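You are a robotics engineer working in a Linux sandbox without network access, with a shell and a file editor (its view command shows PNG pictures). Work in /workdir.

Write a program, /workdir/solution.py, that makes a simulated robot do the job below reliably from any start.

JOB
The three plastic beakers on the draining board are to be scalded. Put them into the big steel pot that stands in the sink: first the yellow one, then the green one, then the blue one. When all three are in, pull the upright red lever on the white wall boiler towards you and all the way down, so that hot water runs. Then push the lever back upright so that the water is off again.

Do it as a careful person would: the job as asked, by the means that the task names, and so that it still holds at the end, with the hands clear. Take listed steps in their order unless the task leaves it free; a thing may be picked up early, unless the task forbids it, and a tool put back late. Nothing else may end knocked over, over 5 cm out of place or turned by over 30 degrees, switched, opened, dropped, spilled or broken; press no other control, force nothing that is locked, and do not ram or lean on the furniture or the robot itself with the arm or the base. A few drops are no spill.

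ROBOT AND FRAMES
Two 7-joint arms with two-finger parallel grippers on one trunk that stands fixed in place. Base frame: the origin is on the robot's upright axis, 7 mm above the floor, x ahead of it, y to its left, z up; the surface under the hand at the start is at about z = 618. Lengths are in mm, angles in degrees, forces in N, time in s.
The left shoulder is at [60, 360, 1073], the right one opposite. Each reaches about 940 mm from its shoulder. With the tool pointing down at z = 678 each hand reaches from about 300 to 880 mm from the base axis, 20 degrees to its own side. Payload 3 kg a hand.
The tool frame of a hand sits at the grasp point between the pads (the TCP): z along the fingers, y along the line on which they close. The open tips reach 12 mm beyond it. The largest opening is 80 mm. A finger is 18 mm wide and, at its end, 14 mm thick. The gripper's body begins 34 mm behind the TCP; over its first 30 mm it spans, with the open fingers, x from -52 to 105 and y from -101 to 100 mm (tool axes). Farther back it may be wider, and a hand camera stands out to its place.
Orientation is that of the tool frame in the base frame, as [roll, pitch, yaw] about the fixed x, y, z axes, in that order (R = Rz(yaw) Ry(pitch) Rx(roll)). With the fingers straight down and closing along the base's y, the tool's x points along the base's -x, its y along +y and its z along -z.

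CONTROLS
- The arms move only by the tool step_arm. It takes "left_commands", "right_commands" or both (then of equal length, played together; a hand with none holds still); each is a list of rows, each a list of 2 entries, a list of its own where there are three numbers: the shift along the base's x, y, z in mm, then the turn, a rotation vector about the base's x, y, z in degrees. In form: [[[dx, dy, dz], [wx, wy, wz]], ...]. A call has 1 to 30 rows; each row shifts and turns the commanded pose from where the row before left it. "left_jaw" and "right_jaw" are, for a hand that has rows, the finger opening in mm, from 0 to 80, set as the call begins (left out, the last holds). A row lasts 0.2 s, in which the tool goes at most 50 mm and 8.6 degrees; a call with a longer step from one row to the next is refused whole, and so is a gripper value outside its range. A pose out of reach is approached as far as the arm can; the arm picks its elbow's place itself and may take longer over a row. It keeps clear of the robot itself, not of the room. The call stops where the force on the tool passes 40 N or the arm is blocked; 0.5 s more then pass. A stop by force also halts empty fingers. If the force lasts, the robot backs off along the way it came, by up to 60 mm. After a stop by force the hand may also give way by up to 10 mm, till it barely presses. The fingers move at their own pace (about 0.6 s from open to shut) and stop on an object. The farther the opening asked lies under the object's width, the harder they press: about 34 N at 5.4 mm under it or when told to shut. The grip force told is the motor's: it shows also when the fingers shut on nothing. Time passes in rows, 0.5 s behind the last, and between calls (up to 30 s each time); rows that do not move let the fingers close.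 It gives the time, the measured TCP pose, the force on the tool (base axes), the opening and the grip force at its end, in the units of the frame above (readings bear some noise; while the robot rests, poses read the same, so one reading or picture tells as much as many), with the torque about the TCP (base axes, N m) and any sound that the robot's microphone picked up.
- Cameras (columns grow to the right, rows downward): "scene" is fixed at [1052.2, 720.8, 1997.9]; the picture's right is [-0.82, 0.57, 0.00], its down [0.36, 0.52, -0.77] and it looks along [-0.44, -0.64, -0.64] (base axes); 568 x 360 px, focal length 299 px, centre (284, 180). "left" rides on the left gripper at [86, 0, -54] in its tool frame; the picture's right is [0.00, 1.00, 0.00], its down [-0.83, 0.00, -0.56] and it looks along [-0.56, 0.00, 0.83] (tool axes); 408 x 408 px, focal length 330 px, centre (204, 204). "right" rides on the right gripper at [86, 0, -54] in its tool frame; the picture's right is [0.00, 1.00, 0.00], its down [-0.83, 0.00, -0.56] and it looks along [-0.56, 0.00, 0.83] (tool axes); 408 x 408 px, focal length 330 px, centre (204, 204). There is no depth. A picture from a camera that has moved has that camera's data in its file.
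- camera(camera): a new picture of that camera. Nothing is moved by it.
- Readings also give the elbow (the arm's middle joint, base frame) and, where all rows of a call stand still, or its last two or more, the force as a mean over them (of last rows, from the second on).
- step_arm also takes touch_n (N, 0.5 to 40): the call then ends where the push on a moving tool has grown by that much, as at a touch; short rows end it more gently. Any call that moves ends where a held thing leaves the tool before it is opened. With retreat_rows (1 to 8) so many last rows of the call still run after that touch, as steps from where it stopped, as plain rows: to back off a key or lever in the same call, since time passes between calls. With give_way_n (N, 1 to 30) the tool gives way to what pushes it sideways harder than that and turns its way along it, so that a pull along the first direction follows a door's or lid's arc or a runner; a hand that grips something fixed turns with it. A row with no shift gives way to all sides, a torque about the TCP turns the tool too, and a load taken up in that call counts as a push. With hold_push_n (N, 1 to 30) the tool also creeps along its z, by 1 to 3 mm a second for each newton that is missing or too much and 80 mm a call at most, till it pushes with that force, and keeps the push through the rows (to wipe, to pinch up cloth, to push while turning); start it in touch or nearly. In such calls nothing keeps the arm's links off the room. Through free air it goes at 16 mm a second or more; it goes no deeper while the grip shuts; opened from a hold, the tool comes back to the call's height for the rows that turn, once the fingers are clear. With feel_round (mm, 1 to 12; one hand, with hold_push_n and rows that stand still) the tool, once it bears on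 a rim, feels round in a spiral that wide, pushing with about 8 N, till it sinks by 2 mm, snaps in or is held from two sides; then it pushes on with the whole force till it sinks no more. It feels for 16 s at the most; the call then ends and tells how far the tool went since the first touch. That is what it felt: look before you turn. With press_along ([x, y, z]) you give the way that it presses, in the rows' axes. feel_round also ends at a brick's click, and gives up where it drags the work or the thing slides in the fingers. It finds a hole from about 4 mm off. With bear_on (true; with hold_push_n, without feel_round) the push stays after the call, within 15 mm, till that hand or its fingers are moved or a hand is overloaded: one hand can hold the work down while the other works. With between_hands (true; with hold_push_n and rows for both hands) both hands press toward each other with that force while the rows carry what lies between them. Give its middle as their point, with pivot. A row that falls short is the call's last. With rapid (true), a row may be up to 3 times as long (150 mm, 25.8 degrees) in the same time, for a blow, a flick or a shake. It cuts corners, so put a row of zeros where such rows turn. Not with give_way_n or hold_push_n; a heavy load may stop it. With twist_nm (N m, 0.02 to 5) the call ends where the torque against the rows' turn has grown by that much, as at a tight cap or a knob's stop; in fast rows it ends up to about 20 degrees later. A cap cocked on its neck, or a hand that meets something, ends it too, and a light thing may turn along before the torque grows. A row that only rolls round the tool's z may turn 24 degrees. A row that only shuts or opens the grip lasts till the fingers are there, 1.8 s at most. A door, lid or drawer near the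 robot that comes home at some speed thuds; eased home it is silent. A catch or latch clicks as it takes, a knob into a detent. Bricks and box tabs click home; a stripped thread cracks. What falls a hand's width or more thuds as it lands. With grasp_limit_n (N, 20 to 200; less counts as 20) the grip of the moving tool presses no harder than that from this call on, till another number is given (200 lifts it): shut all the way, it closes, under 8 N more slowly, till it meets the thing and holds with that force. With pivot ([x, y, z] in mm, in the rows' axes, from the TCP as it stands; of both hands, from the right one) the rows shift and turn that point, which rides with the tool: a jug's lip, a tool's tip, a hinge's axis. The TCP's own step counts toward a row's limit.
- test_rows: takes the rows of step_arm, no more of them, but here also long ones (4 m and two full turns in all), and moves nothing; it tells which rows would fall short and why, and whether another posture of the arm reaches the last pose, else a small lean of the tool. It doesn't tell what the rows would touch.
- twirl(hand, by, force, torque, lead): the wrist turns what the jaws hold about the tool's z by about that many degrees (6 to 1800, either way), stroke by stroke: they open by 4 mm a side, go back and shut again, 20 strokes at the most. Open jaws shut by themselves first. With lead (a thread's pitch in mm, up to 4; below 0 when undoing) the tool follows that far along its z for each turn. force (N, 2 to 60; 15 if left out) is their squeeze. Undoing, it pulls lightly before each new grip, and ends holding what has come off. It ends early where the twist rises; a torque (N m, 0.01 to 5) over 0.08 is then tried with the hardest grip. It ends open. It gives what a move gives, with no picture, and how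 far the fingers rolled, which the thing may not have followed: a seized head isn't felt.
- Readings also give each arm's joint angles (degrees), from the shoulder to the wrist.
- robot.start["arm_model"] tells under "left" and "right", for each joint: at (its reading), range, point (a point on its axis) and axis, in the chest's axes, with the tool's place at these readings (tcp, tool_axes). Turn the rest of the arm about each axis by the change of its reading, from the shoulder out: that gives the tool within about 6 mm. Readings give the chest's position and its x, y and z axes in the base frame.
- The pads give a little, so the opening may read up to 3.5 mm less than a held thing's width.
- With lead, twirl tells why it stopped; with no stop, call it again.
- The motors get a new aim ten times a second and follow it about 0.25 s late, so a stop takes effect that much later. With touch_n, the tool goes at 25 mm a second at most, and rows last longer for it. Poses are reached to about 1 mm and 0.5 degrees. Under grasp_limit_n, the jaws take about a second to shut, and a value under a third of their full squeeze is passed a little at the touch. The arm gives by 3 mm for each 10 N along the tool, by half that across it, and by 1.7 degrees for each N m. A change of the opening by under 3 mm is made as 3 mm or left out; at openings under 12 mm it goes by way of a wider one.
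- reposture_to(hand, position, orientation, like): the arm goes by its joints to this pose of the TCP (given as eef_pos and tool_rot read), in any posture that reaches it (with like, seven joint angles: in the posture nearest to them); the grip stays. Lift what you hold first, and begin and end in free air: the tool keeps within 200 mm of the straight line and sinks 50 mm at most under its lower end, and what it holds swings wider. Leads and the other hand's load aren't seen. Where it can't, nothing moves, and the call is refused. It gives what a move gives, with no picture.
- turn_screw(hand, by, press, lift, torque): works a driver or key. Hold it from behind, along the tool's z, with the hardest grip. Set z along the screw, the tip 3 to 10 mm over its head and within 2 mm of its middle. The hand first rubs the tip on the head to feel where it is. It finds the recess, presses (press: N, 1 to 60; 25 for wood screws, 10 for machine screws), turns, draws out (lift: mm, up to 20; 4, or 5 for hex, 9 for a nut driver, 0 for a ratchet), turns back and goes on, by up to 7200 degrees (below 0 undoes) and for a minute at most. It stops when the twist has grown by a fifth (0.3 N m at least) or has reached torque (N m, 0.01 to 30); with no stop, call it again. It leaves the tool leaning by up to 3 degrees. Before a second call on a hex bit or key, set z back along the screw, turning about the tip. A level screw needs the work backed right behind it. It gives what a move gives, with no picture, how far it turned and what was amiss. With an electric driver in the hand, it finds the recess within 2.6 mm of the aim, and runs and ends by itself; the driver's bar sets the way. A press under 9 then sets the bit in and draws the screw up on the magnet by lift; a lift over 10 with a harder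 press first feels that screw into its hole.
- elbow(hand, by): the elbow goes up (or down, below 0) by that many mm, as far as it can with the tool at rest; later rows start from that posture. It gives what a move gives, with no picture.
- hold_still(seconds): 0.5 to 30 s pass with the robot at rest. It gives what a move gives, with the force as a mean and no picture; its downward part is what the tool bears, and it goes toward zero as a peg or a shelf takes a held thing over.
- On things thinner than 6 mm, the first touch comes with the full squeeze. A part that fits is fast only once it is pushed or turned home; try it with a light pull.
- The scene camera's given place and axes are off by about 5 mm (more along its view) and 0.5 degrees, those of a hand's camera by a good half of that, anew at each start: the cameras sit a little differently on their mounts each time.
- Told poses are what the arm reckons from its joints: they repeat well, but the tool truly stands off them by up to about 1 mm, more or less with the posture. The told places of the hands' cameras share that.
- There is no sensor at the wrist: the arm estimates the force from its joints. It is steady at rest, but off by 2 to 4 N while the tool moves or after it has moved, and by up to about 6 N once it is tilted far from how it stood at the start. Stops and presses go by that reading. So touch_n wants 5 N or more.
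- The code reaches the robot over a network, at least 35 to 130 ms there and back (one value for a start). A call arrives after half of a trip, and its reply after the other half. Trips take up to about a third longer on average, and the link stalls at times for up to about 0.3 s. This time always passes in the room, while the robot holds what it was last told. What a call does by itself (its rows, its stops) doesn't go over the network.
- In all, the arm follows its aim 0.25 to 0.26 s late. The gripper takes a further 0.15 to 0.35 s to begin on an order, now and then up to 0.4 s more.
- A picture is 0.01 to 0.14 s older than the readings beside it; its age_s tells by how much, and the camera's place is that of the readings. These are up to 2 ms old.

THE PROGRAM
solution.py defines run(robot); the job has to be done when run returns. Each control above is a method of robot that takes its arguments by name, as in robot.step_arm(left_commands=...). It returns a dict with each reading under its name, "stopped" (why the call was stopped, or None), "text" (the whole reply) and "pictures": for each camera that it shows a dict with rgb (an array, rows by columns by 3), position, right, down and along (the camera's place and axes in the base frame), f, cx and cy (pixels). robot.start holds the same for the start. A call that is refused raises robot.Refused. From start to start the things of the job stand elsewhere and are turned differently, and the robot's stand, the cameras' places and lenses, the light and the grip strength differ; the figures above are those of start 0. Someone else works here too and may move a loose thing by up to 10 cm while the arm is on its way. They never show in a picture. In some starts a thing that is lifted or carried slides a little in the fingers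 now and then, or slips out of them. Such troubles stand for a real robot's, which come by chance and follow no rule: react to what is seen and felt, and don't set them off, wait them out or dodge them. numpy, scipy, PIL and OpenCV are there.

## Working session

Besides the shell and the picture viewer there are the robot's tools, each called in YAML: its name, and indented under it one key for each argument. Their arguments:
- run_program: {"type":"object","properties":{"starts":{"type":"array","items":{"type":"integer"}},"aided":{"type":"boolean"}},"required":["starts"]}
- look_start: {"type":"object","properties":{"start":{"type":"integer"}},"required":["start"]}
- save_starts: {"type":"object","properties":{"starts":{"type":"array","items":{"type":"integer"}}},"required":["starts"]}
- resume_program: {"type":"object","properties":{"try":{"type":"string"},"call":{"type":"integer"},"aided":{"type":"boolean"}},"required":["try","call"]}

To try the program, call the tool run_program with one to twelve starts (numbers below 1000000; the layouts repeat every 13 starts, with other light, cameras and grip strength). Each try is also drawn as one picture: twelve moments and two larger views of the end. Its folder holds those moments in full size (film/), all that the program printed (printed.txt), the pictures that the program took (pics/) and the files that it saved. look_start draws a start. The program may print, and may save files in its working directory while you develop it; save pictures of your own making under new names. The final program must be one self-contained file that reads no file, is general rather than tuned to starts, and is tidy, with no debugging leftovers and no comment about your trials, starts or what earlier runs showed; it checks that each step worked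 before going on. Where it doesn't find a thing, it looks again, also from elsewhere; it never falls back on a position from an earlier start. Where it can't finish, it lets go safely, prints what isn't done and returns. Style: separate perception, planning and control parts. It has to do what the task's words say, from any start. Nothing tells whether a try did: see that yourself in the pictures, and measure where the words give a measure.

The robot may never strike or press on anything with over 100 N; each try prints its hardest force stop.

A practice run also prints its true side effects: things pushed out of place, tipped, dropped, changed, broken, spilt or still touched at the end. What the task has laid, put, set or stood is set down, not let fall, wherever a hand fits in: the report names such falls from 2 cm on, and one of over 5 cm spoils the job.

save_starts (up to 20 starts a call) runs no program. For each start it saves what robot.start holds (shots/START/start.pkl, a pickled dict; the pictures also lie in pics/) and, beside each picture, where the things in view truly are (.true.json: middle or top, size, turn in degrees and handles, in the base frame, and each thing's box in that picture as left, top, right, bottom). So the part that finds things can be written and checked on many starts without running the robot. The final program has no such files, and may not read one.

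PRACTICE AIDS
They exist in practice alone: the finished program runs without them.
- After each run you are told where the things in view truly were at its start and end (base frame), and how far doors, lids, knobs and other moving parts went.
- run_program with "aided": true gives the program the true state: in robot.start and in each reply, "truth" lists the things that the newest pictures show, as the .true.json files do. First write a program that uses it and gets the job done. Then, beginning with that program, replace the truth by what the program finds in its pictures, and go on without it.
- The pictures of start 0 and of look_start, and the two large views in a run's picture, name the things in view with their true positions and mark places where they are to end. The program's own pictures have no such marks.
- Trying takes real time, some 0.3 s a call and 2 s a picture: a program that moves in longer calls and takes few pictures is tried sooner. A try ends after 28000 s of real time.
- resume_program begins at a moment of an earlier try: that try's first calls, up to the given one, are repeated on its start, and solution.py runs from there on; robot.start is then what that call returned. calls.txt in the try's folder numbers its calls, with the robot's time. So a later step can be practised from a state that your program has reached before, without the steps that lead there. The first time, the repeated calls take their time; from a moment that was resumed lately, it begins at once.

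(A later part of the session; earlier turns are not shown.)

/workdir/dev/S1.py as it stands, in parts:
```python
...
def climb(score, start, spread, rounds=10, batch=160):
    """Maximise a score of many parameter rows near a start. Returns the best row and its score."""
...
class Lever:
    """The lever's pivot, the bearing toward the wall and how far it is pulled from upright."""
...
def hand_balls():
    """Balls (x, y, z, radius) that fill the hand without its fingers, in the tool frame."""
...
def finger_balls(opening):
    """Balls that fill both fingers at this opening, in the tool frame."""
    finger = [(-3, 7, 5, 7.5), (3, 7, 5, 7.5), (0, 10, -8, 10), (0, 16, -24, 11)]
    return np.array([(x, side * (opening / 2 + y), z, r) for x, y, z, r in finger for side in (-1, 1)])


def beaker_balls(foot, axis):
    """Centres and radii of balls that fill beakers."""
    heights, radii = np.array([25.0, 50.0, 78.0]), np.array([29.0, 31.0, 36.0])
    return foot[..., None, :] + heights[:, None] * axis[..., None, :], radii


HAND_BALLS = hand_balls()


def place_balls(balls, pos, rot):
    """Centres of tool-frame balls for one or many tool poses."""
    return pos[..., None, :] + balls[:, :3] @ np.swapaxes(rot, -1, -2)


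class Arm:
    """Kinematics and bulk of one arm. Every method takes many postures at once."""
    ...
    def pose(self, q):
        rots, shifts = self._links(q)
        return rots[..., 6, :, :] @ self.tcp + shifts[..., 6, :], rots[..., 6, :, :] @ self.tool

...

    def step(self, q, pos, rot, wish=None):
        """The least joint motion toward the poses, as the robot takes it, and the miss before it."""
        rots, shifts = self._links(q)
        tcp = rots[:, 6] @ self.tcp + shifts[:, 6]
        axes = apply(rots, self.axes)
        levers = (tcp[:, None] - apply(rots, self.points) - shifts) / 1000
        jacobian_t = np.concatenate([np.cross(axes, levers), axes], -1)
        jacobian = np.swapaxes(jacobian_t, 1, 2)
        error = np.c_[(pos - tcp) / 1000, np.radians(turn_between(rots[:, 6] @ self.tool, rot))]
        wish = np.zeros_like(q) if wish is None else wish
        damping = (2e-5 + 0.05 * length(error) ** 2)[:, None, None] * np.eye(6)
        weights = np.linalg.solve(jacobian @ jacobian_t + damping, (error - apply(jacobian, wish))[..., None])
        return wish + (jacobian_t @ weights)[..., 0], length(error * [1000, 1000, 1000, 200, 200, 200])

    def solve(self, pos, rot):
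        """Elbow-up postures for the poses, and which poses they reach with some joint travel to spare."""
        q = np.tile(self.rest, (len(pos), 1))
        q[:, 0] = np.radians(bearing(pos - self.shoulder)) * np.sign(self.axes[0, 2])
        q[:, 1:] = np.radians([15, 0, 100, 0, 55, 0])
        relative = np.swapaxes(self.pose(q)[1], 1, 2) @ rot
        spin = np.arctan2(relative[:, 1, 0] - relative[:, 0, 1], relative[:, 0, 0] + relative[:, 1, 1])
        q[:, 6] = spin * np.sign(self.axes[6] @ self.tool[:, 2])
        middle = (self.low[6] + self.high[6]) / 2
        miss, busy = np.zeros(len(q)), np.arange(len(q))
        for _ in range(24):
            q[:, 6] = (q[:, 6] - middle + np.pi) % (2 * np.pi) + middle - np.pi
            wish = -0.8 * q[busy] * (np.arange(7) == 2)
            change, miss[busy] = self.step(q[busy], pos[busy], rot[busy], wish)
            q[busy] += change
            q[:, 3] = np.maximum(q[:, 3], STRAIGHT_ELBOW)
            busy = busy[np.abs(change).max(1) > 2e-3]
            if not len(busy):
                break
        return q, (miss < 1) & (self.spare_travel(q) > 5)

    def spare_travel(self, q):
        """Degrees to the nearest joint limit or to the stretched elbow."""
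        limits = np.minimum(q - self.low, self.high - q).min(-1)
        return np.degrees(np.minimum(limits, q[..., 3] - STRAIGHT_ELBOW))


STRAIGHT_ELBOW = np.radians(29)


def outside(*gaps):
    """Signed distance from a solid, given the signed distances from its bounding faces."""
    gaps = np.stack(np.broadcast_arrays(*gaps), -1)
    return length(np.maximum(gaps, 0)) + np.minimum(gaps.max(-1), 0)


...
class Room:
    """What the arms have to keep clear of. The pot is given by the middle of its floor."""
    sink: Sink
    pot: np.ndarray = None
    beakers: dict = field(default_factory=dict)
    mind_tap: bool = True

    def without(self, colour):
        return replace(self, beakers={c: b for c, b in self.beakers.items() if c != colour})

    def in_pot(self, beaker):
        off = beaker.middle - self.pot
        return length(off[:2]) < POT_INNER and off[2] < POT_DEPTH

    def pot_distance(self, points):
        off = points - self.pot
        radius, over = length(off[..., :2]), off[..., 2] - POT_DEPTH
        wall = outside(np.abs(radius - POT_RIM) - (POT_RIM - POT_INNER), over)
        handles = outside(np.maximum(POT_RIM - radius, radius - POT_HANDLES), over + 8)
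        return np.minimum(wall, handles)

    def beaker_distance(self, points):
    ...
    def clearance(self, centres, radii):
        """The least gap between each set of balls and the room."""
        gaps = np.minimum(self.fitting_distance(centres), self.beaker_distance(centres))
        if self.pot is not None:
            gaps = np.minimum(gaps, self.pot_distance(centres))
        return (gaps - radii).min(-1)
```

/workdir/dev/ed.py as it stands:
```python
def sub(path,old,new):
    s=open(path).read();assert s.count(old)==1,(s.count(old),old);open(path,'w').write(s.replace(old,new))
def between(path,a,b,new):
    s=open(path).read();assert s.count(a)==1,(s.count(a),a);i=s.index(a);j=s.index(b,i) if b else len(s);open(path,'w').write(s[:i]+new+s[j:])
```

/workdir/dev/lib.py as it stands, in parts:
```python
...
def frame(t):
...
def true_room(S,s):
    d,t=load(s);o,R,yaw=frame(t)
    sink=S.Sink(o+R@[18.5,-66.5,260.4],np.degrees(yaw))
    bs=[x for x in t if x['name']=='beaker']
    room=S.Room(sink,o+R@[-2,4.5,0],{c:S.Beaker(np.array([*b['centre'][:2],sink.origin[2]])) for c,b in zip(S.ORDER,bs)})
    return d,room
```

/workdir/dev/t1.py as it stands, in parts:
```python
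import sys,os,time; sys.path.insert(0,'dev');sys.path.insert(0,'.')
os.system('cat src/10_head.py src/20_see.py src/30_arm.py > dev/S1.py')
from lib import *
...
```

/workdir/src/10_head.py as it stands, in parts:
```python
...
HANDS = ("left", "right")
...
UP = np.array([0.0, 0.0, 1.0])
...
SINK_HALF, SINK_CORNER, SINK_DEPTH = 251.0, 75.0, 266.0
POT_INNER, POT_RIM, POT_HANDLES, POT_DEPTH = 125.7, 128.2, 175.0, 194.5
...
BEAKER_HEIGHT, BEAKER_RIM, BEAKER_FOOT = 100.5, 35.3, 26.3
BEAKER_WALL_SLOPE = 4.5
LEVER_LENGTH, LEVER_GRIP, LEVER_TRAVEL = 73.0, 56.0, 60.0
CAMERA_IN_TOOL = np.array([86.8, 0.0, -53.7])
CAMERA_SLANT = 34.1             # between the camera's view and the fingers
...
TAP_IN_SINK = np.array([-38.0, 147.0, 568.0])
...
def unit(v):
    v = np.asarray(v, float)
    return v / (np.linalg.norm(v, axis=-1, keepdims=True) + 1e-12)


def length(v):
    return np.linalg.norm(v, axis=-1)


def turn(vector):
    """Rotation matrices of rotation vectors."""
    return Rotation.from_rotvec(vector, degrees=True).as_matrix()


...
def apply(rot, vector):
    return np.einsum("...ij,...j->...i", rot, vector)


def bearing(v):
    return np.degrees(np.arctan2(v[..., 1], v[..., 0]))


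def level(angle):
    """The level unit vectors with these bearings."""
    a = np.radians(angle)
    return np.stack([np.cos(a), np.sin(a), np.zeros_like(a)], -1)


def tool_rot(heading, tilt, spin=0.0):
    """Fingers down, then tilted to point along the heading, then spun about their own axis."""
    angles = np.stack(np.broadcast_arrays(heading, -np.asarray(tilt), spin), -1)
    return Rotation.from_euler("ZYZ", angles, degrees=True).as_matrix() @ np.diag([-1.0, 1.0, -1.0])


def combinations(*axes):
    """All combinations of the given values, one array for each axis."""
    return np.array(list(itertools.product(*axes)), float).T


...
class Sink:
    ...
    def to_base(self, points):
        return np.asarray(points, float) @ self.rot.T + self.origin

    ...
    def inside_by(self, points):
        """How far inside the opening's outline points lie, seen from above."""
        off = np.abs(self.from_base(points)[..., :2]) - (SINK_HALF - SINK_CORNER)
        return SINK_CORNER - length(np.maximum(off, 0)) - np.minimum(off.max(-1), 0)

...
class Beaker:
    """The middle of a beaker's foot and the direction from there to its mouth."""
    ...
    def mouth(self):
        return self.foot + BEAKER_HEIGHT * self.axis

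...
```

```bash
cd /workdir; cat > /tmp/e.py <<'E'
import sys;sys.path.insert(0,'dev')
from ed import *
f='src/30_arm.py'
sub(f,'''"""Elbow-up postures for the poses, and which poses they reach with some joint travel to spare."""''','''"""Elbow-up postures for the poses, and their shortfall: 0 if in reach with travel to spare."""''')
sub(f,'return q, (miss < 1) & (self.spare_travel(q) > 5)','return q, np.maximum(miss - 1, 0) + np.maximum(5 - self.spare_travel(q), 0)')
sub(f,'''STRAIGHT_ELBOW = np.radians(29)


''','')
sub(f,'''HAND_BALLS = hand_balls()
''','''HAND_BALLS = hand_balls()
STRAIGHT_ELBOW = np.radians(29)
''')
between(f,'def beaker_balls','HAND_BALLS =','''def beaker_balls(beaker):
    """Balls that fill one beaker or many."""
    heights, radii = np.array([28.0, 55.0, 85.0]), np.array([28.0, 31.5, 35.0])
    centres = beaker.foot[..., None, :] + heights[:, None] * beaker.axis[..., None, :]
    return np.concatenate([centres, np.broadcast_to(radii[:, None], centres[..., :1].shape)], -1)


''')
sub(f,'balls[:, :3] @ np.swapaxes','balls[..., :3] @ np.swapaxes')
sub(f,'''    mind_tap: bool = True
''','''    other_arm: np.ndarray = field(default_factory=lambda: np.zeros((0, 4)))
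    mind_tap: bool = True
''')
sub(f,'''        return (gaps - radii).min(-1)
''','''        for ball in self.other_arm:
            gaps = np.minimum(gaps, length(centres - ball[:3]) - ball[3])
        return (gaps - radii).min(-1)

    def arm_clearance(self, arm, q, carried=None):
        """The least gap of the arm in each posture, with further balls that ride on the tool."""
        gaps = self.clearance(arm.balls(q), arm.radii)
        if carried is None:
            return gaps
        return np.minimum(gaps, self.clearance(place_balls(carried, *arm.pose(q)), carried[..., 3]))
''')
sub(f,'''    def step(self, q''','''    def keep_out(self, q):
        """A few generous balls round the arm in one posture."""
        big = self.radii > 40
        hand = place_balls(np.array([[20.0, -55, -50], [20, 55, -50]]), *self.pose(q))
        return np.r_[np.c_[self.balls(q)[big], self.radii[big] + 30], np.c_[hand, [115, 115]]]

    def step(self, q''')
sub('src/10_head.py','return np.linalg.norm(v, axis=-1)\n','return np.sqrt(np.einsum("...i,...i", v, v))\n')
E
python3 /tmp/e.py
cat > src/40_plan.py <<'E'

# ======================================================================================
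# Planning: grips, places and paths
# ======================================================================================
# A beaker is pinched by its wall, one finger inside and one outside. A "hold" is the
# beaker's pose in the tool frame.

GRIP_DEPTH = 11.0               # of the grasp point below the rim
PICK_OPENING, RELEASE_OPENING = 36.0, 15.0
APPROACH, LIFT = 60.0, 55.0
FINGERS_DOWN = tool_rot(0, 0)


def pinch_hold(side, pitch):
    """The holds with the beaker to one side of the fingers and the hand pitched against its axis."""
    side, pitch = np.broadcast_arrays(np.asarray(side, float), pitch)
    height = BEAKER_HEIGHT - GRIP_DEPTH
    wall = BEAKER_RIM - 3 - GRIP_DEPTH * np.tan(np.radians(BEAKER_WALL_SLOPE))
    to_tool = np.swapaxes(turn(side[..., None] * [-BEAKER_WALL_SLOPE, 0, 0]) @ tool_rot(0, pitch), -1, -2)
    return Beaker(-apply(to_tool, side[..., None] * [0, wall, 0] + height * UP), to_tool @ UP)


def swing_onto(first, second):
    """The smallest turns that take the first directions to the second."""
    axis = np.cross(first, second)
    return turn(unit(axis) * np.degrees(np.arctan2(length(axis), (first * second).sum(-1)))[..., None])


def holding_poses(hold, beaker, yaws):
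    """Tool poses that have the beaker in this hold, turned by the yaws about its axis."""
    rot = swing_onto(UP, beaker.axis) @ turn(yaws[:, None] * UP) @ swing_onto(hold.axis @ FINGERS_DOWN.T, UP)
    rot = rot @ FINGERS_DOWN
    return beaker.foot - apply(rot, hold.foot), rot


def tightness(gap, scale):
    """A cost that is 1 at no gap, fades with the gap and grows steadily with an overlap."""
    return np.exp(-np.maximum(gap, 0) / scale) - np.minimum(gap, 0) / scale


def posture_cost(arm, q, shortfall):
    return tightness(arm.spare_travel(q) - 5, 5) + np.where(shortfall > 0, 20 + shortfall, 0)


@dataclass
class Stance:
    """A tool pose with the posture that reaches it."""
    pos: np.ndarray
    rot: np.ndarray
    q: np.ndarray
    cost: float = 0.0


def stance_at(arm, pos, rot):
    return Stance(pos, rot, arm.solve(pos[None], rot[None])[0][0])


def cheapest(pos, rot, q, costs, usable):
    if not usable.any():
        return None
    best = np.where(usable, costs, np.inf).argmin()
    return Stance(pos[best], rot[best], q[best], costs[best])


def approach_offset(rot, beaker):
    """From a grip to where the fingers stand ready before the beaker's mouth."""
    return APPROACH * unit(beaker.axis - rot[..., 2])


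def plan_grip(arm, room, hold, beaker, like):
    """How to take up or set down a beaker in this hold, in a posture like the given one; or None."""
    pos, rot = holding_poses(hold, beaker, np.arange(0, 360, 10.0))
    q, shortfall = arm.solve(pos, rot)
    fingers = finger_balls(PICK_OPENING)
    gap, finger_gap = room.arm_clearance(arm, q), room.clearance(place_balls(fingers, pos, rot), fingers[:, 3])
    for offset in (approach_offset(rot, beaker), LIFT * UP):
        q_off, short = arm.solve(pos + offset, rot)
        gap, shortfall = np.minimum(gap, room.arm_clearance(arm, q_off)), shortfall + short
    costs = (4 * tightness(gap, 10) + 4 * tightness(finger_gap, 5) + 2 * posture_cost(arm, q, shortfall)
             + 0.1 * length(q - like))
    return cheapest(pos, rot, q, costs, (shortfall == 0) & (gap > 6) & (finger_gap > 2))


def plan_relay(arms, rooms, beaker, worker, next_hold):
    """Stand a beaker beside the sink, where the worker can take it as needed.

    Returns the hand, its hold and the place, or None.
    """
    sink = rooms[worker].sink
    spots = [Beaker(sink.to_base([x, SINK_HALF + y, 0])) for x, y in ((-235, 80), (-240, 135), (-165, 70), (-100, 70))]
    spots = [spot for spot in spots if rooms[worker].beaker_distance(spot.mouth) > BEAKER_RIM + 20
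             and plan_grip(arms[worker], rooms[worker], next_hold, spot, arms[worker].rest)]
    best, best_cost = None, np.inf
    for pitch, hand, side in itertools.product((0, 15, -15, 30, -30, -45, -60), HANDS, (-1, 1)):
        hold, cost = pinch_hold(side, pitch), abs(pitch) / 30
        pick = cost < best_cost and plan_grip(arms[hand], rooms[hand], hold, beaker, arms[hand].rest)
        for rank, spot in enumerate(spots if pick else []):
            put = plan_grip(arms[hand], rooms[hand], hold, spot, pick.q)
            if put and cost + pick.cost + put.cost + 0.3 * rank < best_cost:
                best, best_cost = (hand, hold, spot), cost + pick.cost + put.cost + 0.3 * rank
    return best


# ---- places in the pot, which is only a little wider than the hand

class SetDowns:
    """Ways to stand a beaker in the pot, with their costs.

    A row holds the foot's x and y from the pot's middle, the hand's yaw, the beaker's lean about
    x and y, the gap left under it, and the side and pitch of the pinch unless a hold is given.
    """
    STEPS = np.array([6, 6, 10, 2.5, 2.5, 3, 0, 4])

    def __init__(self, arm, room, rows, hold=None):
        self.rows = rows
        self.pot = room.pot
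        lean, gap_below = np.c_[rows[:, 3:5], np.zeros(len(rows))], np.maximum(rows[:, 5], 0)
        holds = pinch_hold(rows[:, 6], rows[:, 7])
        if hold is not None:
            holds.foot[:], holds.axis[:] = hold.foot, hold.axis
        self.feet = room.pot + np.c_[rows[:, :2], np.zeros(len(rows))]
        raised = gap_below + BEAKER_FOOT * np.sin(np.radians(length(lean)))
        self.pos, self.rot = holding_poses(holds, Beaker(self.feet + raised[:, None] * UP, turn(lean) @ UP), rows[:, 2])

        tool = np.r_[HAND_BALLS[HAND_BALLS[:, 2] > -70], finger_balls(RELEASE_OPENING)]
        balls = np.concatenate([np.broadcast_to(tool, (len(rows), *tool.shape)), beaker_balls(holds)], 1)
        self.centres, self.radii = place_balls(balls, self.pos, self.rot), balls[0, :, 3]

        gap = (room.pot_distance(place_balls(HAND_BALLS, self.pos, self.rot)) - HAND_BALLS[:, 3]).min(1)
        fits = gap > 0
        self.q, shortfall = np.tile(arm.rest, (len(rows), 1)), np.full(len(rows), 100.0)
        if fits.any():
            self.q[fits], shortfall[fits] = arm.solve(self.pos[fits], self.rot[fits])
            gap[fits] = np.minimum(gap[fits], room.arm_clearance(arm, self.q[fits]))
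        neighbours = np.minimum((room.beaker_distance(self.centres) - self.radii).min(1),
                                room.beaker_distance(self.feet + BEAKER_HEIGHT * UP) - BEAKER_RIM)
        self.gap = gap
        self.costs = (8 * tightness(gap, 3) + 4 * tightness(neighbours, 3) + posture_cost(arm, self.q, shortfall)
                      + 4 * tightness(POT_INNER - BEAKER_RIM - length(rows[:, :2]), 3)
                      + 0.03 * length(lean) + (length(lean) / 11) ** 4 + gap_below / 8 + (gap_below / 20) ** 4
                      + 0.1 * (rows[:, 7] / 20) ** 2 + (rows[:, 7] / 28) ** 8)

    def crowding(self, feet):
        """The cost of each set-down (columns) beside a beaker already standing at each foot (rows)."""
        off = self.centres[None] - feet[:, None, None]
        gaps = (outside(length(off[..., :2]) - BEAKER_RIM, off[..., 2] - BEAKER_HEIGHT) - self.radii).min(-1)
        return 4 * tightness(np.minimum(gaps, length(self.feet[None] - feet[:, None]) - 2 * BEAKER_RIM), 3)


def explore_set_downs(arm, room, hold=None):
    """The best way found to each patch of the pot's floor."""
    rng = np.random.default_rng(0)
    rows = rng.uniform(-1, 1, (12000, 8)) * [70, 70, 180, 0, 0, 0, 1, 28]
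    rows[:, 6] = np.sign(rows[:, 6])
    costs = SetDowns(arm, room, rows, hold).costs
    for generation in range(14):
        order = np.argsort(costs)
        keep = order[np.unique(np.round(rows[order, :2] / 9) @ [1, 100], return_index=True)[1]]
        keep = keep[np.argsort(costs[keep])[:220]]
        rows, costs = rows[keep], costs[keep]
        if generation < 13:
            parents = rows[(len(rows) * rng.random(1100) ** 1.5).astype(int)]
            changes = rng.normal(size=parents.shape) * (rng.random(parents.shape) < 0.6)
            children = parents + changes * SetDowns.STEPS
            children[:, :2] += np.radians((children - parents)[:, [4, 3]]) * [-BEAKER_HEIGHT, BEAKER_HEIGHT]
            rows, costs = np.r_[rows, children], np.r_[costs, SetDowns(arm, room, children, hold).costs]
    return SetDowns(arm, room, rows, hold)


def sequence_costs(arm, room, plans, hold=None):
    """The costs of plans that each list one set-down for every beaker still to go in."""
    steps = [SetDowns(arm, room, plans[:, i], hold if i == 0 else None) for i in range(plans.shape[1])]
    return sum(step.costs for step in steps) + sum(
        np.diagonal(later.crowding(earlier.feet)) for earlier, later in itertools.combinations(steps, 2))


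def polish_set_downs(arm, room, plan, hold=None, rounds=8):
    """A plan near the given one that suits the room and the hold best, and its cost."""
    def score(rows):
        return -sequence_costs(arm, room, rows.reshape(len(rows), *plan.shape), hold)

    row, merit = climb(score, plan.ravel(), np.tile(SetDowns.STEPS / 5, len(plan)), rounds, 120)
    return row.reshape(plan.shape), -merit


def plan_set_downs(arm, room, count, hold=None):
    """Set-downs for one to three beakers that leave room for each other, and their cost."""
    later = explore_set_downs(arm, room) if count > 1 or hold is None else None
    first = later if hold is None else explore_set_downs(arm, room, hold)
    total = first.costs
    if count > 1:
        after_first = later.crowding(first.feet) + later.costs
        total = total[:, None] + after_first
    if count > 2:
        total = total[:, :, None] + after_first[:, None, :] + later.crowding(later.feet)
    chosen = np.unravel_index(total.argmin(), total.shape)
    plan = np.array([first.rows[chosen[0]]] + [later.rows[i] for i in chosen[1:]])
    return polish_set_downs(arm, room, plan, hold)


PULL_OPENING, PULL_RUN_UP = 60.0, 14.0


def plan_pot_pull(arm, room, direction, distance):
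    """Where to dip the open fingers into the pot to draw it along by its wall; or None."""
    tilts, spins = combinations(np.arange(-25, 26, 5.0), [0, 180])
    rot = tool_rot(bearing(-direction), tilts, spins)
    fingers = finger_balls(PULL_OPENING)
    pos = np.tile(room.pot + (POT_DEPTH - 8) * UP + 60 * direction, (len(rot), 1))
    for _ in range(4):
        pos += (room.pot_distance(place_balls(fingers, pos, rot)) - fingers[:, 3]).min(1)[:, None] * direction
    q_end, short_end = arm.solve(pos + distance * direction, rot)
    pos = pos - PULL_RUN_UP * direction
    q, shortfall = arm.solve(pos, rot)
    gap = np.minimum(room.arm_clearance(arm, q),
                     replace(room, pot=room.pot + distance * direction).arm_clearance(arm, q_end))
    costs = 4 * tightness(gap, 8) + posture_cost(arm, q, shortfall) + np.abs(tilts) / 30
    return cheapest(pos, rot, q, costs, (shortfall + short_end == 0) & (gap > 9))


def pot_pull_options(arm, room, distance):
    """The directions toward the arm in which the pot can be drawn, each with its stance."""
    for swerve in (0, 20, -20, 40, -40):
        direction = level(bearing(arm.shoulder - room.pot) + swerve)
        has_room = room.sink.inside_by(room.pot + distance * direction) > POT_HANDLES + 5
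        stance = has_room and plan_pot_pull(arm, room, direction, distance)
        if stance:
            yield direction, stance


# ---- the lever

LEVER_OPENING, LEVER_APPROACH = 50.0, 70.0


def plan_lever_grip(arm, room, lever):
    """A pinch from both sides that can follow the lever all its way without turning; or None."""
    tilts, spins = combinations(np.arange(55, 106, 5.0), [0, 180])
    rot = tool_rot(lever.heading, tilts, spins)
    pos = np.tile(lever.pivot + LEVER_GRIP * lever.direction(lever.angle), (len(rot), 1))
    others = [pos - LEVER_APPROACH * rot[:, :, 2]]
    others += [0 * pos + lever.pivot + LEVER_GRIP * lever.direction(angle) for angle in (-5, LEVER_TRAVEL + 5)]
    room = replace(room, mind_tap=False)
    costs, usable = np.abs(tilts - 75) / 40 + spins / 200, np.ones(len(rot), bool)
    for place in others + [pos]:
        q, shortfall = arm.solve(place, rot)
        gap = room.arm_clearance(arm, q)
        costs += posture_cost(arm, q, shortfall) + tightness(gap, 15) + 0.1 * tightness(np.abs(q[:, 5]), 0.2)
        usable &= (shortfall == 0) & (gap > 12)
    return cheapest(pos, rot, q, costs, usable)


# ---- looking, resting and getting there

def plan_views(arm, room, like, target, distances, slopes, headings):
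    """Stances that aim the camera at the target, the best first. Earlier choices are preferred."""
    ranks = combinations(range(len(distances)), range(len(slopes)), range(len(headings))).sum(0)
    distance, slope, heading = combinations(distances, slopes, headings)
    rot = tool_rot(heading, 90 - slope - CAMERA_SLANT)
    pos = target - distance[:, None] * tool_rot(heading, 90 - slope)[:, :, 2] - rot @ CAMERA_IN_TOOL
    q, shortfall = arm.solve(pos, rot)
    gap = room.arm_clearance(arm, q, finger_balls(80))
    costs = 0.2 * ranks + posture_cost(arm, q, shortfall) + 2 * tightness(gap, 20) + 0.1 * length(q - like)
    return [Stance(pos[i], rot[i], q[i], costs[i]) for i in np.argsort(costs) if shortfall[i] == 0 and gap[i] > 30]


def plan_rest(arm, room):
    """A stance drawn back toward the arm's own shoulder, clear of the room and of the other arm."""
    outward = np.sign(arm.shoulder[1]) * np.arange(20, -41, -10.0)
    pos, rot = arm.shoulder + 340 * level(outward) + 230 * UP, tool_rot(outward, 0)
    q = arm.solve(pos, rot)[0]
    costs = 10 * tightness(room.arm_clearance(arm, q), 30) + 0.1 * np.arange(len(q))
    return cheapest(pos, rot, q, costs, np.ones(len(q), bool))


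def plan_path(arm, room, q, start_pos, goal, carried, floor=-np.inf):
    """Tool poses on a clear way to the goal, with the tool above the floor; or None.

    Each candidate is played through as the robot would follow it, elbow and all.
    """
    count = int(np.clip(max(length(goal.pos - start_pos) / 20, np.abs(goal.q - q).max() / 0.08), 6, 60))
    run = np.linspace(0, 1, count + 1)[:, None]
    curved, rots = arm.pose(q + run * (goal.q - q))
    curved += (1 - run) * (start_pos - curved[0]) + run * (goal.pos - curved[-1])
    straight = start_pos + run * (goal.pos - start_pos)
    rots[-1] = goal.rot
    bulge = np.minimum(1, 1.3 * np.sin(np.pi * run))
    detours = [up * UP - back * level(room.sink.heading) for up in (0, 50, 130, -90) for back in (0, 70, 160, -70)]
    paths = np.array([way + bulge * detour for way in (straight, curved) for detour in detours])

    postures, miss = [np.tile(q, (len(paths), 1))], np.zeros(len(paths))
    for i in range(1, count + 1):
        now = postures[-1]
        for _ in range(3):
            change, left = arm.step(now, paths[:, i], rots[i])
            now = now + change
        postures.append(now)
        miss = np.maximum(miss, left)
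    postures = np.stack(postures, 1)
    jerk = np.abs(np.diff(postures, axis=1)).max((1, 2))
    spare = arm.spare_travel(postures)
    gaps = room.arm_clearance(arm, postures.reshape(-1, 7), carried).reshape(len(paths), -1)
    wanted = np.minimum(30, np.minimum(gaps[:, :1] + 0.15 * length(paths - start_pos),
                                       np.maximum(gaps[:, -1:], 8) + 0.15 * length(paths - goal.pos)))
    lack = np.maximum(wanted - gaps, 0).max(1)
    usable = ((gaps.min(1) > min(6, gaps[0, 0] - 2)) & (miss < 2) & (jerk < 0.45)
              & (spare.min(1) > min(3, spare[0, 0] - 1)) & (paths[..., 2].min(1) > floor))
    if not usable.any():
        return None
    costs = length(np.diff(paths, axis=1)).sum(1) + 30 * lack + 300 * tightness(spare.min(1), 8)
    return paths[np.where(usable, costs, np.inf).argmin(), 1:], rots[1:]

E
cat > dev/p2.py <<'E'
import sys,os,time; sys.path.insert(0,'dev');sys.path.insert(0,'.')
os.system('cat src/10_head.py src/20_see.py src/30_arm.py src/40_plan.py > dev/S1.py')
from lib import *
import S1 as S
from S1 import *
np.set_printoptions(suppress=True,precision=0,linewidth=200)
def show(tag,arm,room):
    t0=time.time();plan,c=plan_set_downs(arm,room,3);sd=SetDowns(arm,room,plan)
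    print(tag,f'cost {c:.1f} t {time.time()-t0:.1f} gap',sd.gap,'r',length(plan[:,:2]),'lean',length(plan[:,3:5]),'drop',np.maximum(plan[:,5],0),'pitch',plan[:,7],'spare',arm.spare_travel(sd.q),'d',length(sd.feet-np.roll(sd.feet,1,0)),flush=True);return c
for s in map(int,sys.argv[1:]):
    d,room=true_room(S,s);arm=min((Arm(d,h) for h in HANDS),key=lambda a:length(a.shoulder-room.pot))
    if show(f'{s} {arm.name}',arm,room.without('yellow'))>2:
        for dr,st in pot_pull_options(arm,room,38): show(f'   pull {bearing(dr)-room.sink.heading:.0f} {st.cost:.1f}',arm,replace(room.without('yellow'),pot=room.pot+38*dr))
    L=Lever(room.sink.to_base(TAP_IN_SINK),room.sink.heading,0)
    print('      lever',[(h,round(st.cost,1),np.degrees(st.q)) for h in HANDS for st in [plan_lever_grip(Arm(d,h),room,L)] if st])
E
export OMP_NUM_THREADS=1 OPENBLAS_NUM_THREADS=1; python3 dev/p2.py 11 14 15 3 0 1 10 84 2 23 > /tmp/a.txt & sleep 2; python3 dev/p2.py 26 27 82; wait; cat /tmp/a.txt
```

```text
26 left cost 1.2 t 3.3 gap [13. 18. 10.] r [64. 43. 49.] lean [5. 2. 1.] drop [0. 0. 0.] pitch [ 19. -13.  -3.] spare [16. 17. 19.] d [85. 83. 91.]
      lever [('left', np.float64(0.1), array([ -0.,  23.,   0.,  50., -56.,  54.,  55.]))]
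27 left cost 6.1 t 3.3 gap [7. 8. 6.] r [41. 59. 56.] lean [9. 5. 4.] drop [13.  0.  0.] pitch [ 22. -14.  -4.] spare [19. 15. 11.] d [87. 87. 95.]
      lever [('left', np.float64(0.4), array([  8.,  25.,   0.,  52., -82.,  58.,  75.]))]
82 left cost 384.5 t 2.7 gap [-0. -0. -0.] r [64. 60. 65.] lean [0. 0. 0.] drop [1. 0. 0.] pitch [18. -5. -2.] spare [61. 61. 61.] d [111.  89. 121.]
      lever []
11 right cost 0.5 t 3.8 gap [15. 16. 13.] r [60. 46. 55.] lean [3. 0. 0.] drop [0. 0. 0.] pitch [12.  4. 10.] spare [30. 36. 30.] d [107.  87.  84.]
      lever [('right', np.float64(0.0), array([-55., -43.,  -1., 125.,  12.,  24., -13.]))]
14 right cost 0.5 t 3.7 gap [14. 17. 13.] r [62. 41. 57.] lean [3. 0. 0.] drop [0. 0. 0.] pitch [13.  1. 13.] spare [41. 43. 43.] d [85. 87. 96.]
      lever [('right', np.float64(0.0), array([-21., -28.,   0., 111., -42.,  30.,  44.]))]
15 right cost 0.5 t 3.5 gap [14. 18. 13.] r [62. 45. 55.] lean [3. 0. 0.] drop [0. 0. 0.] pitch [15.  8. 10.] spare [50. 50. 42.] d [108.  86.  86.]
      lever [('right', np.float64(0.1), array([-43., -14.,  -0., 102.,  16.,  17., -16.]))]
3 right cost 0.5 t 3.2 gap [16. 15. 13.] r [54. 52. 56.] lean [1. 0. 1.] drop [0. 0. 0.] pitch [14.  9.  9.] spare [27. 29. 30.] d [104.  88.  85.]
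      lever [('left', np.float64(0.0), array([ 26.,  17.,   0.,  60., -39.,  35.,  39.])), ('right', np.float64(1.1), array([ 35.,  32.,   0.,  43., -88.,  39.,  79.]))]
0 right cost 0.5 t 3.2 gap [14. 15. 14.] r [63. 52. 52.] lean [3. 0. 0.] drop [0. 0. 0.] pitch [15. 10.  9.] spare [34. 33. 35.] d [109.  86.  91.]
      lever [('right', np.float64(0.1), array([  5.,  10.,  -0.,  75., -17.,  21.,  17.]))]
1 right cost 0.5 t 3.2 gap [15. 14. 14.] r [53. 57. 56.] lean [0. 2. 1.] drop [0. 0. 0.] pitch [12.  8. 11.] spare [25. 29. 31.] d [106.  88.  88.]
      lever [('right', np.float64(0.1), array([ 20.,  19.,  -0.,  59., -31.,  31.,  32.]))]
10 right cost 0.6 t 3.1 gap [17. 16. 12.] r [59. 46. 53.] lean [4. 1. 0.] drop [0. 0. 0.] pitch [15.  0.  5.] spare [21. 26. 26.] d [86. 85. 96.]
      lever [('right', np.float64(0.1), array([ 8., 20., -0., 62., -7., 24.,  7.]))]
84 right cost 1.0 t 3.3 gap [15. 14. 11.] r [58. 51. 51.] lean [6. 4. 1.] drop [0. 0. 0.] pitch [11. -7.  1.] spare [17. 20. 22.] d [86. 90. 98.]
      lever [('right', np.float64(0.3), array([  8.,  27.,  -0.,  52., -20.,  22.,  20.]))]
2 right cost 1.9 t 3.3 gap [12. 11. 10.] r [50. 60. 51.] lean [6. 7. 1.] drop [0. 0. 0.] pitch [15. -8. -3.] spare [12. 18. 16.] d [ 84.  88. 104.]
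      lever [('right', np.float64(0.6), array([ 10.,  31.,  -0.,  50., -15.,  15.,  15.]))]
23 right cost 5.4 t 3.3 gap [10.  9.  6.] r [51. 58. 55.] lean [8. 6. 3.] drop [9. 0. 0.] pitch [-15. -19.  -5.] spare [11. 14.  8.] d [ 83. 102.  98.]
   pull -162 0.9 cost 1.0 t 3.3 gap [17. 14. 11.] r [56. 47. 52.] lean [6. 2. 1.] drop [0. 0. 0.] pitch [-17.  -1.   1.] spare [17. 22. 22.] d [84. 84. 96.]
   pull -142 0.3 cost 1.3 t 3.3 gap [12. 16. 11.] r [59. 43. 51.] lean [6. 2. 4.] drop [0. 0. 0.] pitch [ -8. -10.  -2.] spare [13. 21. 22.] d [87. 84. 90.]
      lever [('right', np.float64(1.0), array([  7.,  36.,  -0.,  45., -12.,   9.,  12.]))]
```

```bash
cd /workdir && ls -la . src dev runs && wc -l src/* && cat src/10_head.py
```

```text
.:
total 36
drwxr-xr-x  8 agent agent 4096 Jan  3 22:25 .
drwxr-xr-x 22 root  root  4096 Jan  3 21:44 ..
drwxr-xr-x  2 agent agent 4096 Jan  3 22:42 dev
drwxr-xr-x  2 agent agent 4096 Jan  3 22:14 pics
drwxr-xr-x  5 agent agent 4096 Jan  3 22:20 runs
drwxr-xr-x 95 agent agent 4096 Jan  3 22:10 shots
-rw-r--r--  1 agent agent 3203 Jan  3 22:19 solution.py
drwxr-xr-x  2 agent agent 4096 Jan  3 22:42 src
drwxr-xr-x  3 agent agent 4096 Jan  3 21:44 start0

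dev:
total 128
drwxr-xr-x 2 agent agent  4096 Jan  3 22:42 .
drwxr-xr-x 8 agent agent  4096 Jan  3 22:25 ..
-rw-r--r-- 1 agent agent 51550 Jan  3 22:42 S1.py
-rw-r--r-- 1 agent agent  1305 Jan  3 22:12 base.py
-rw-r--r-- 1 agent agent   300 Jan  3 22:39 ed.py
-rw-r--r-- 1 agent agent  1278 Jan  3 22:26 f1.py
-rw-r--r-- 1 agent agent  1932 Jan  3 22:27 f2.py
-rw-r--r-- 1 agent agent  1856 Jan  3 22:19 k1.py
-rw-r--r-- 1 agent agent  3240 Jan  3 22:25 lib.py
-rw-r--r-- 1 agent agent   706 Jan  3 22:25 m1.py
-rw-r--r-- 1 agent agent   808 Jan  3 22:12 m2.py
-rw-r--r-- 1 agent agent  1685 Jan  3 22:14 m3.py
-rw-r--r-- 1 agent agent  1638 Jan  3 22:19 m4.py
-rw-r--r-- 1 agent agent  1477 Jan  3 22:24 m5.py
-rw-r--r-- 1 agent agent   617 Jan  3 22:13 mont.py
-rw-r--r-- 1 agent agent  1717 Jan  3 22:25 p1.py
-rw-r--r-- 1 agent agent  1190 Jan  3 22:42 p2.py
-rw-r--r-- 1 agent agent  1582 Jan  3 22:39 t1.py
-rw-r--r-- 1 agent agent   900 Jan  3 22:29 t2.py
-rw-r--r-- 1 agent agent   617 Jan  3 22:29 t3.py

runs:
total 20
drwxr-xr-x 5 agent agent 4096 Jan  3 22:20 .
drwxr-xr-x 8 agent agent 4096 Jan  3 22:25 ..
drwxr-xr-x 4 agent agent 4096 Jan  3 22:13 006_start0
drwxr-xr-x 4 agent agent 4096 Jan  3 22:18 007_start0
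drwxr-xr-x 4 agent agent 4096 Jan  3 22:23 008_start0

src:
total 64
drwxr-xr-x 2 agent agent  4096 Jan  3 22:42 .
drwxr-xr-x 8 agent agent  4096 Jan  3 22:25 ..
-rw-r--r-- 1 agent agent  5164 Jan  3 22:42 10_head.py
-rw-r--r-- 1 agent agent 20165 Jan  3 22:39 20_see.py
-rw-r--r-- 1 agent agent 10405 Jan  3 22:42 30_arm.py
-rw-r--r-- 1 agent agent 15816 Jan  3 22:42 40_plan.py
  147 src/10_head.py
  408 src/20_see.py
  206 src/30_arm.py
  312 src/40_plan.py
 1073 total
"""Scald three beakers: stand them in the pot in the sink, then open and shut the boiler's tap.

Parts: dimensions, geometry, perception, planning, control, and the job itself.
Lengths are in mm, joint angles in radians, other angles in degrees.
"""
import itertools
from dataclasses import dataclass, field, replace

import cv2
import numpy as np
from scipy import ndimage
from scipy.optimize import least_squares
from scipy.spatial.transform import Rotation

# ======================================================================================
# Dimensions
# ======================================================================================

HANDS = ("left", "right")
ORDER = ("yellow", "green", "blue")
UP = np.array([0.0, 0.0, 1.0])

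WORKTOP_HEIGHT = 893.0          # a standard worktop; only the start of the search for the real one
SINK_HALF, SINK_CORNER, SINK_DEPTH = 251.0, 75.0, 266.0
POT_INNER, POT_RIM, POT_HANDLES, POT_DEPTH = 125.7, 128.2, 175.0, 194.5
POT_FLOOR = -260.5              # above the worktop
BEAKER_HEIGHT, BEAKER_RIM, BEAKER_FOOT = 100.5, 35.3, 26.3
BEAKER_WALL_SLOPE = 4.5
LEVER_LENGTH, LEVER_GRIP, LEVER_TRAVEL = 73.0, 56.0, 60.0

CAMERA_IN_TOOL = np.array([86.8, 0.0, -53.7])
CAMERA_SLANT = 34.1             # between the camera's view and the fingers

# The fittings in the sink's frame: origin in the middle of the sink's opening,
# x toward the wall, y toward the draining board.
TAP_IN_SINK = np.array([-38.0, 147.0, 568.0])
FITTING_BOXES = np.array([
    [[-322, -320, -40], [-294, 1600, 12]],      # front lip
    [[-322, -330, -40], [380, -303, 172]],      # end upstand
    [[300, -900, -900], [900, 2000, 1500]],     # wall
    [[66, -72, 475], [400, 320, 1500]],         # boiler
    [[40, 38, 530], [70, 125, 665]],            # its control panel
    [[150, -20, 205], [400, 210, 290]],         # mixer
    [[170, 305, 0], [400, 800, 225]],           # stores at the back of the board
    [[-75, 627, 0], [121, 823, 208]],           # paper roll
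    [[-1500, 1080, -900], [-320, 2000, 15]],    # side table
], float)
TAP_BOX = np.array([[[-56, 129, 502], [70, 165, 643]]], float)
SPOUT_BALLS = np.array([[142 - 90 * np.cos(a), 123 + 28 * np.cos(a), 330 + 90 * np.sin(a), 15]
                        for a in np.linspace(0, 3.6, 13)])


# ======================================================================================
# Geometry
# ======================================================================================

def unit(v):
    v = np.asarray(v, float)
    return v / (np.linalg.norm(v, axis=-1, keepdims=True) + 1e-12)


def length(v):
    return np.sqrt(np.einsum("...i,...i", v, v))


def turn(vector):
    """Rotation matrices of rotation vectors."""
    return Rotation.from_rotvec(vector, degrees=True).as_matrix()


def turn_between(first, second):
    """Rotation vectors, in base axes, that take the first orientations to the second."""
    return Rotation.from_matrix(second @ np.swapaxes(first, -1, -2)).as_rotvec(degrees=True)


def apply(rot, vector):
    return np.einsum("...ij,...j->...i", rot, vector)


def bearing(v):
    return np.degrees(np.arctan2(v[..., 1], v[..., 0]))


def level(angle):
    """The level unit vectors with these bearings."""
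    a = np.radians(angle)
    return np.stack([np.cos(a), np.sin(a), np.zeros_like(a)], -1)


def tool_rot(heading, tilt, spin=0.0):
    """Fingers down, then tilted to point along the heading, then spun about their own axis."""
    angles = np.stack(np.broadcast_arrays(heading, -np.asarray(tilt), spin), -1)
    return Rotation.from_euler("ZYZ", angles, degrees=True).as_matrix() @ np.diag([-1.0, 1.0, -1.0])


def combinations(*axes):
    """All combinations of the given values, one array for each axis."""
    return np.array(list(itertools.product(*axes)), float).T


@dataclass
class Sink:
    """The middle of the sink's opening and the bearing toward the wall."""
    origin: np.ndarray
    heading: float

    @property
    def rot(self):
        return turn(self.heading * UP)

    def to_base(self, points):
        return np.asarray(points, float) @ self.rot.T + self.origin

    def from_base(self, points):
        return (points - self.origin) @ self.rot

    def inside_by(self, points):
        """How far inside the opening's outline points lie, seen from above."""
        off = np.abs(self.from_base(points)[..., :2]) - (SINK_HALF - SINK_CORNER)
        return SINK_CORNER - length(np.maximum(off, 0)) - np.minimum(off.max(-1), 0)

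    def holds(self, points):
        return self.inside_by(points) > 15

    def on_board(self, points):
        local = self.from_base(points)
        return (np.abs(local[..., 0]) < 310) & (local[..., 1] > 150) & (local[..., 1] < 1300)


@dataclass
class Beaker:
    """The middle of a beaker's foot and the direction from there to its mouth."""
    foot: np.ndarray
    axis: np.ndarray = field(default_factory=UP.copy)

    @property
    def mouth(self):
        return self.foot + BEAKER_HEIGHT * self.axis

    @property
    def middle(self):
        return self.foot + BEAKER_HEIGHT / 2 * self.axis

    @property
    def upright(self):
        return self.axis[2] > 0.9
```

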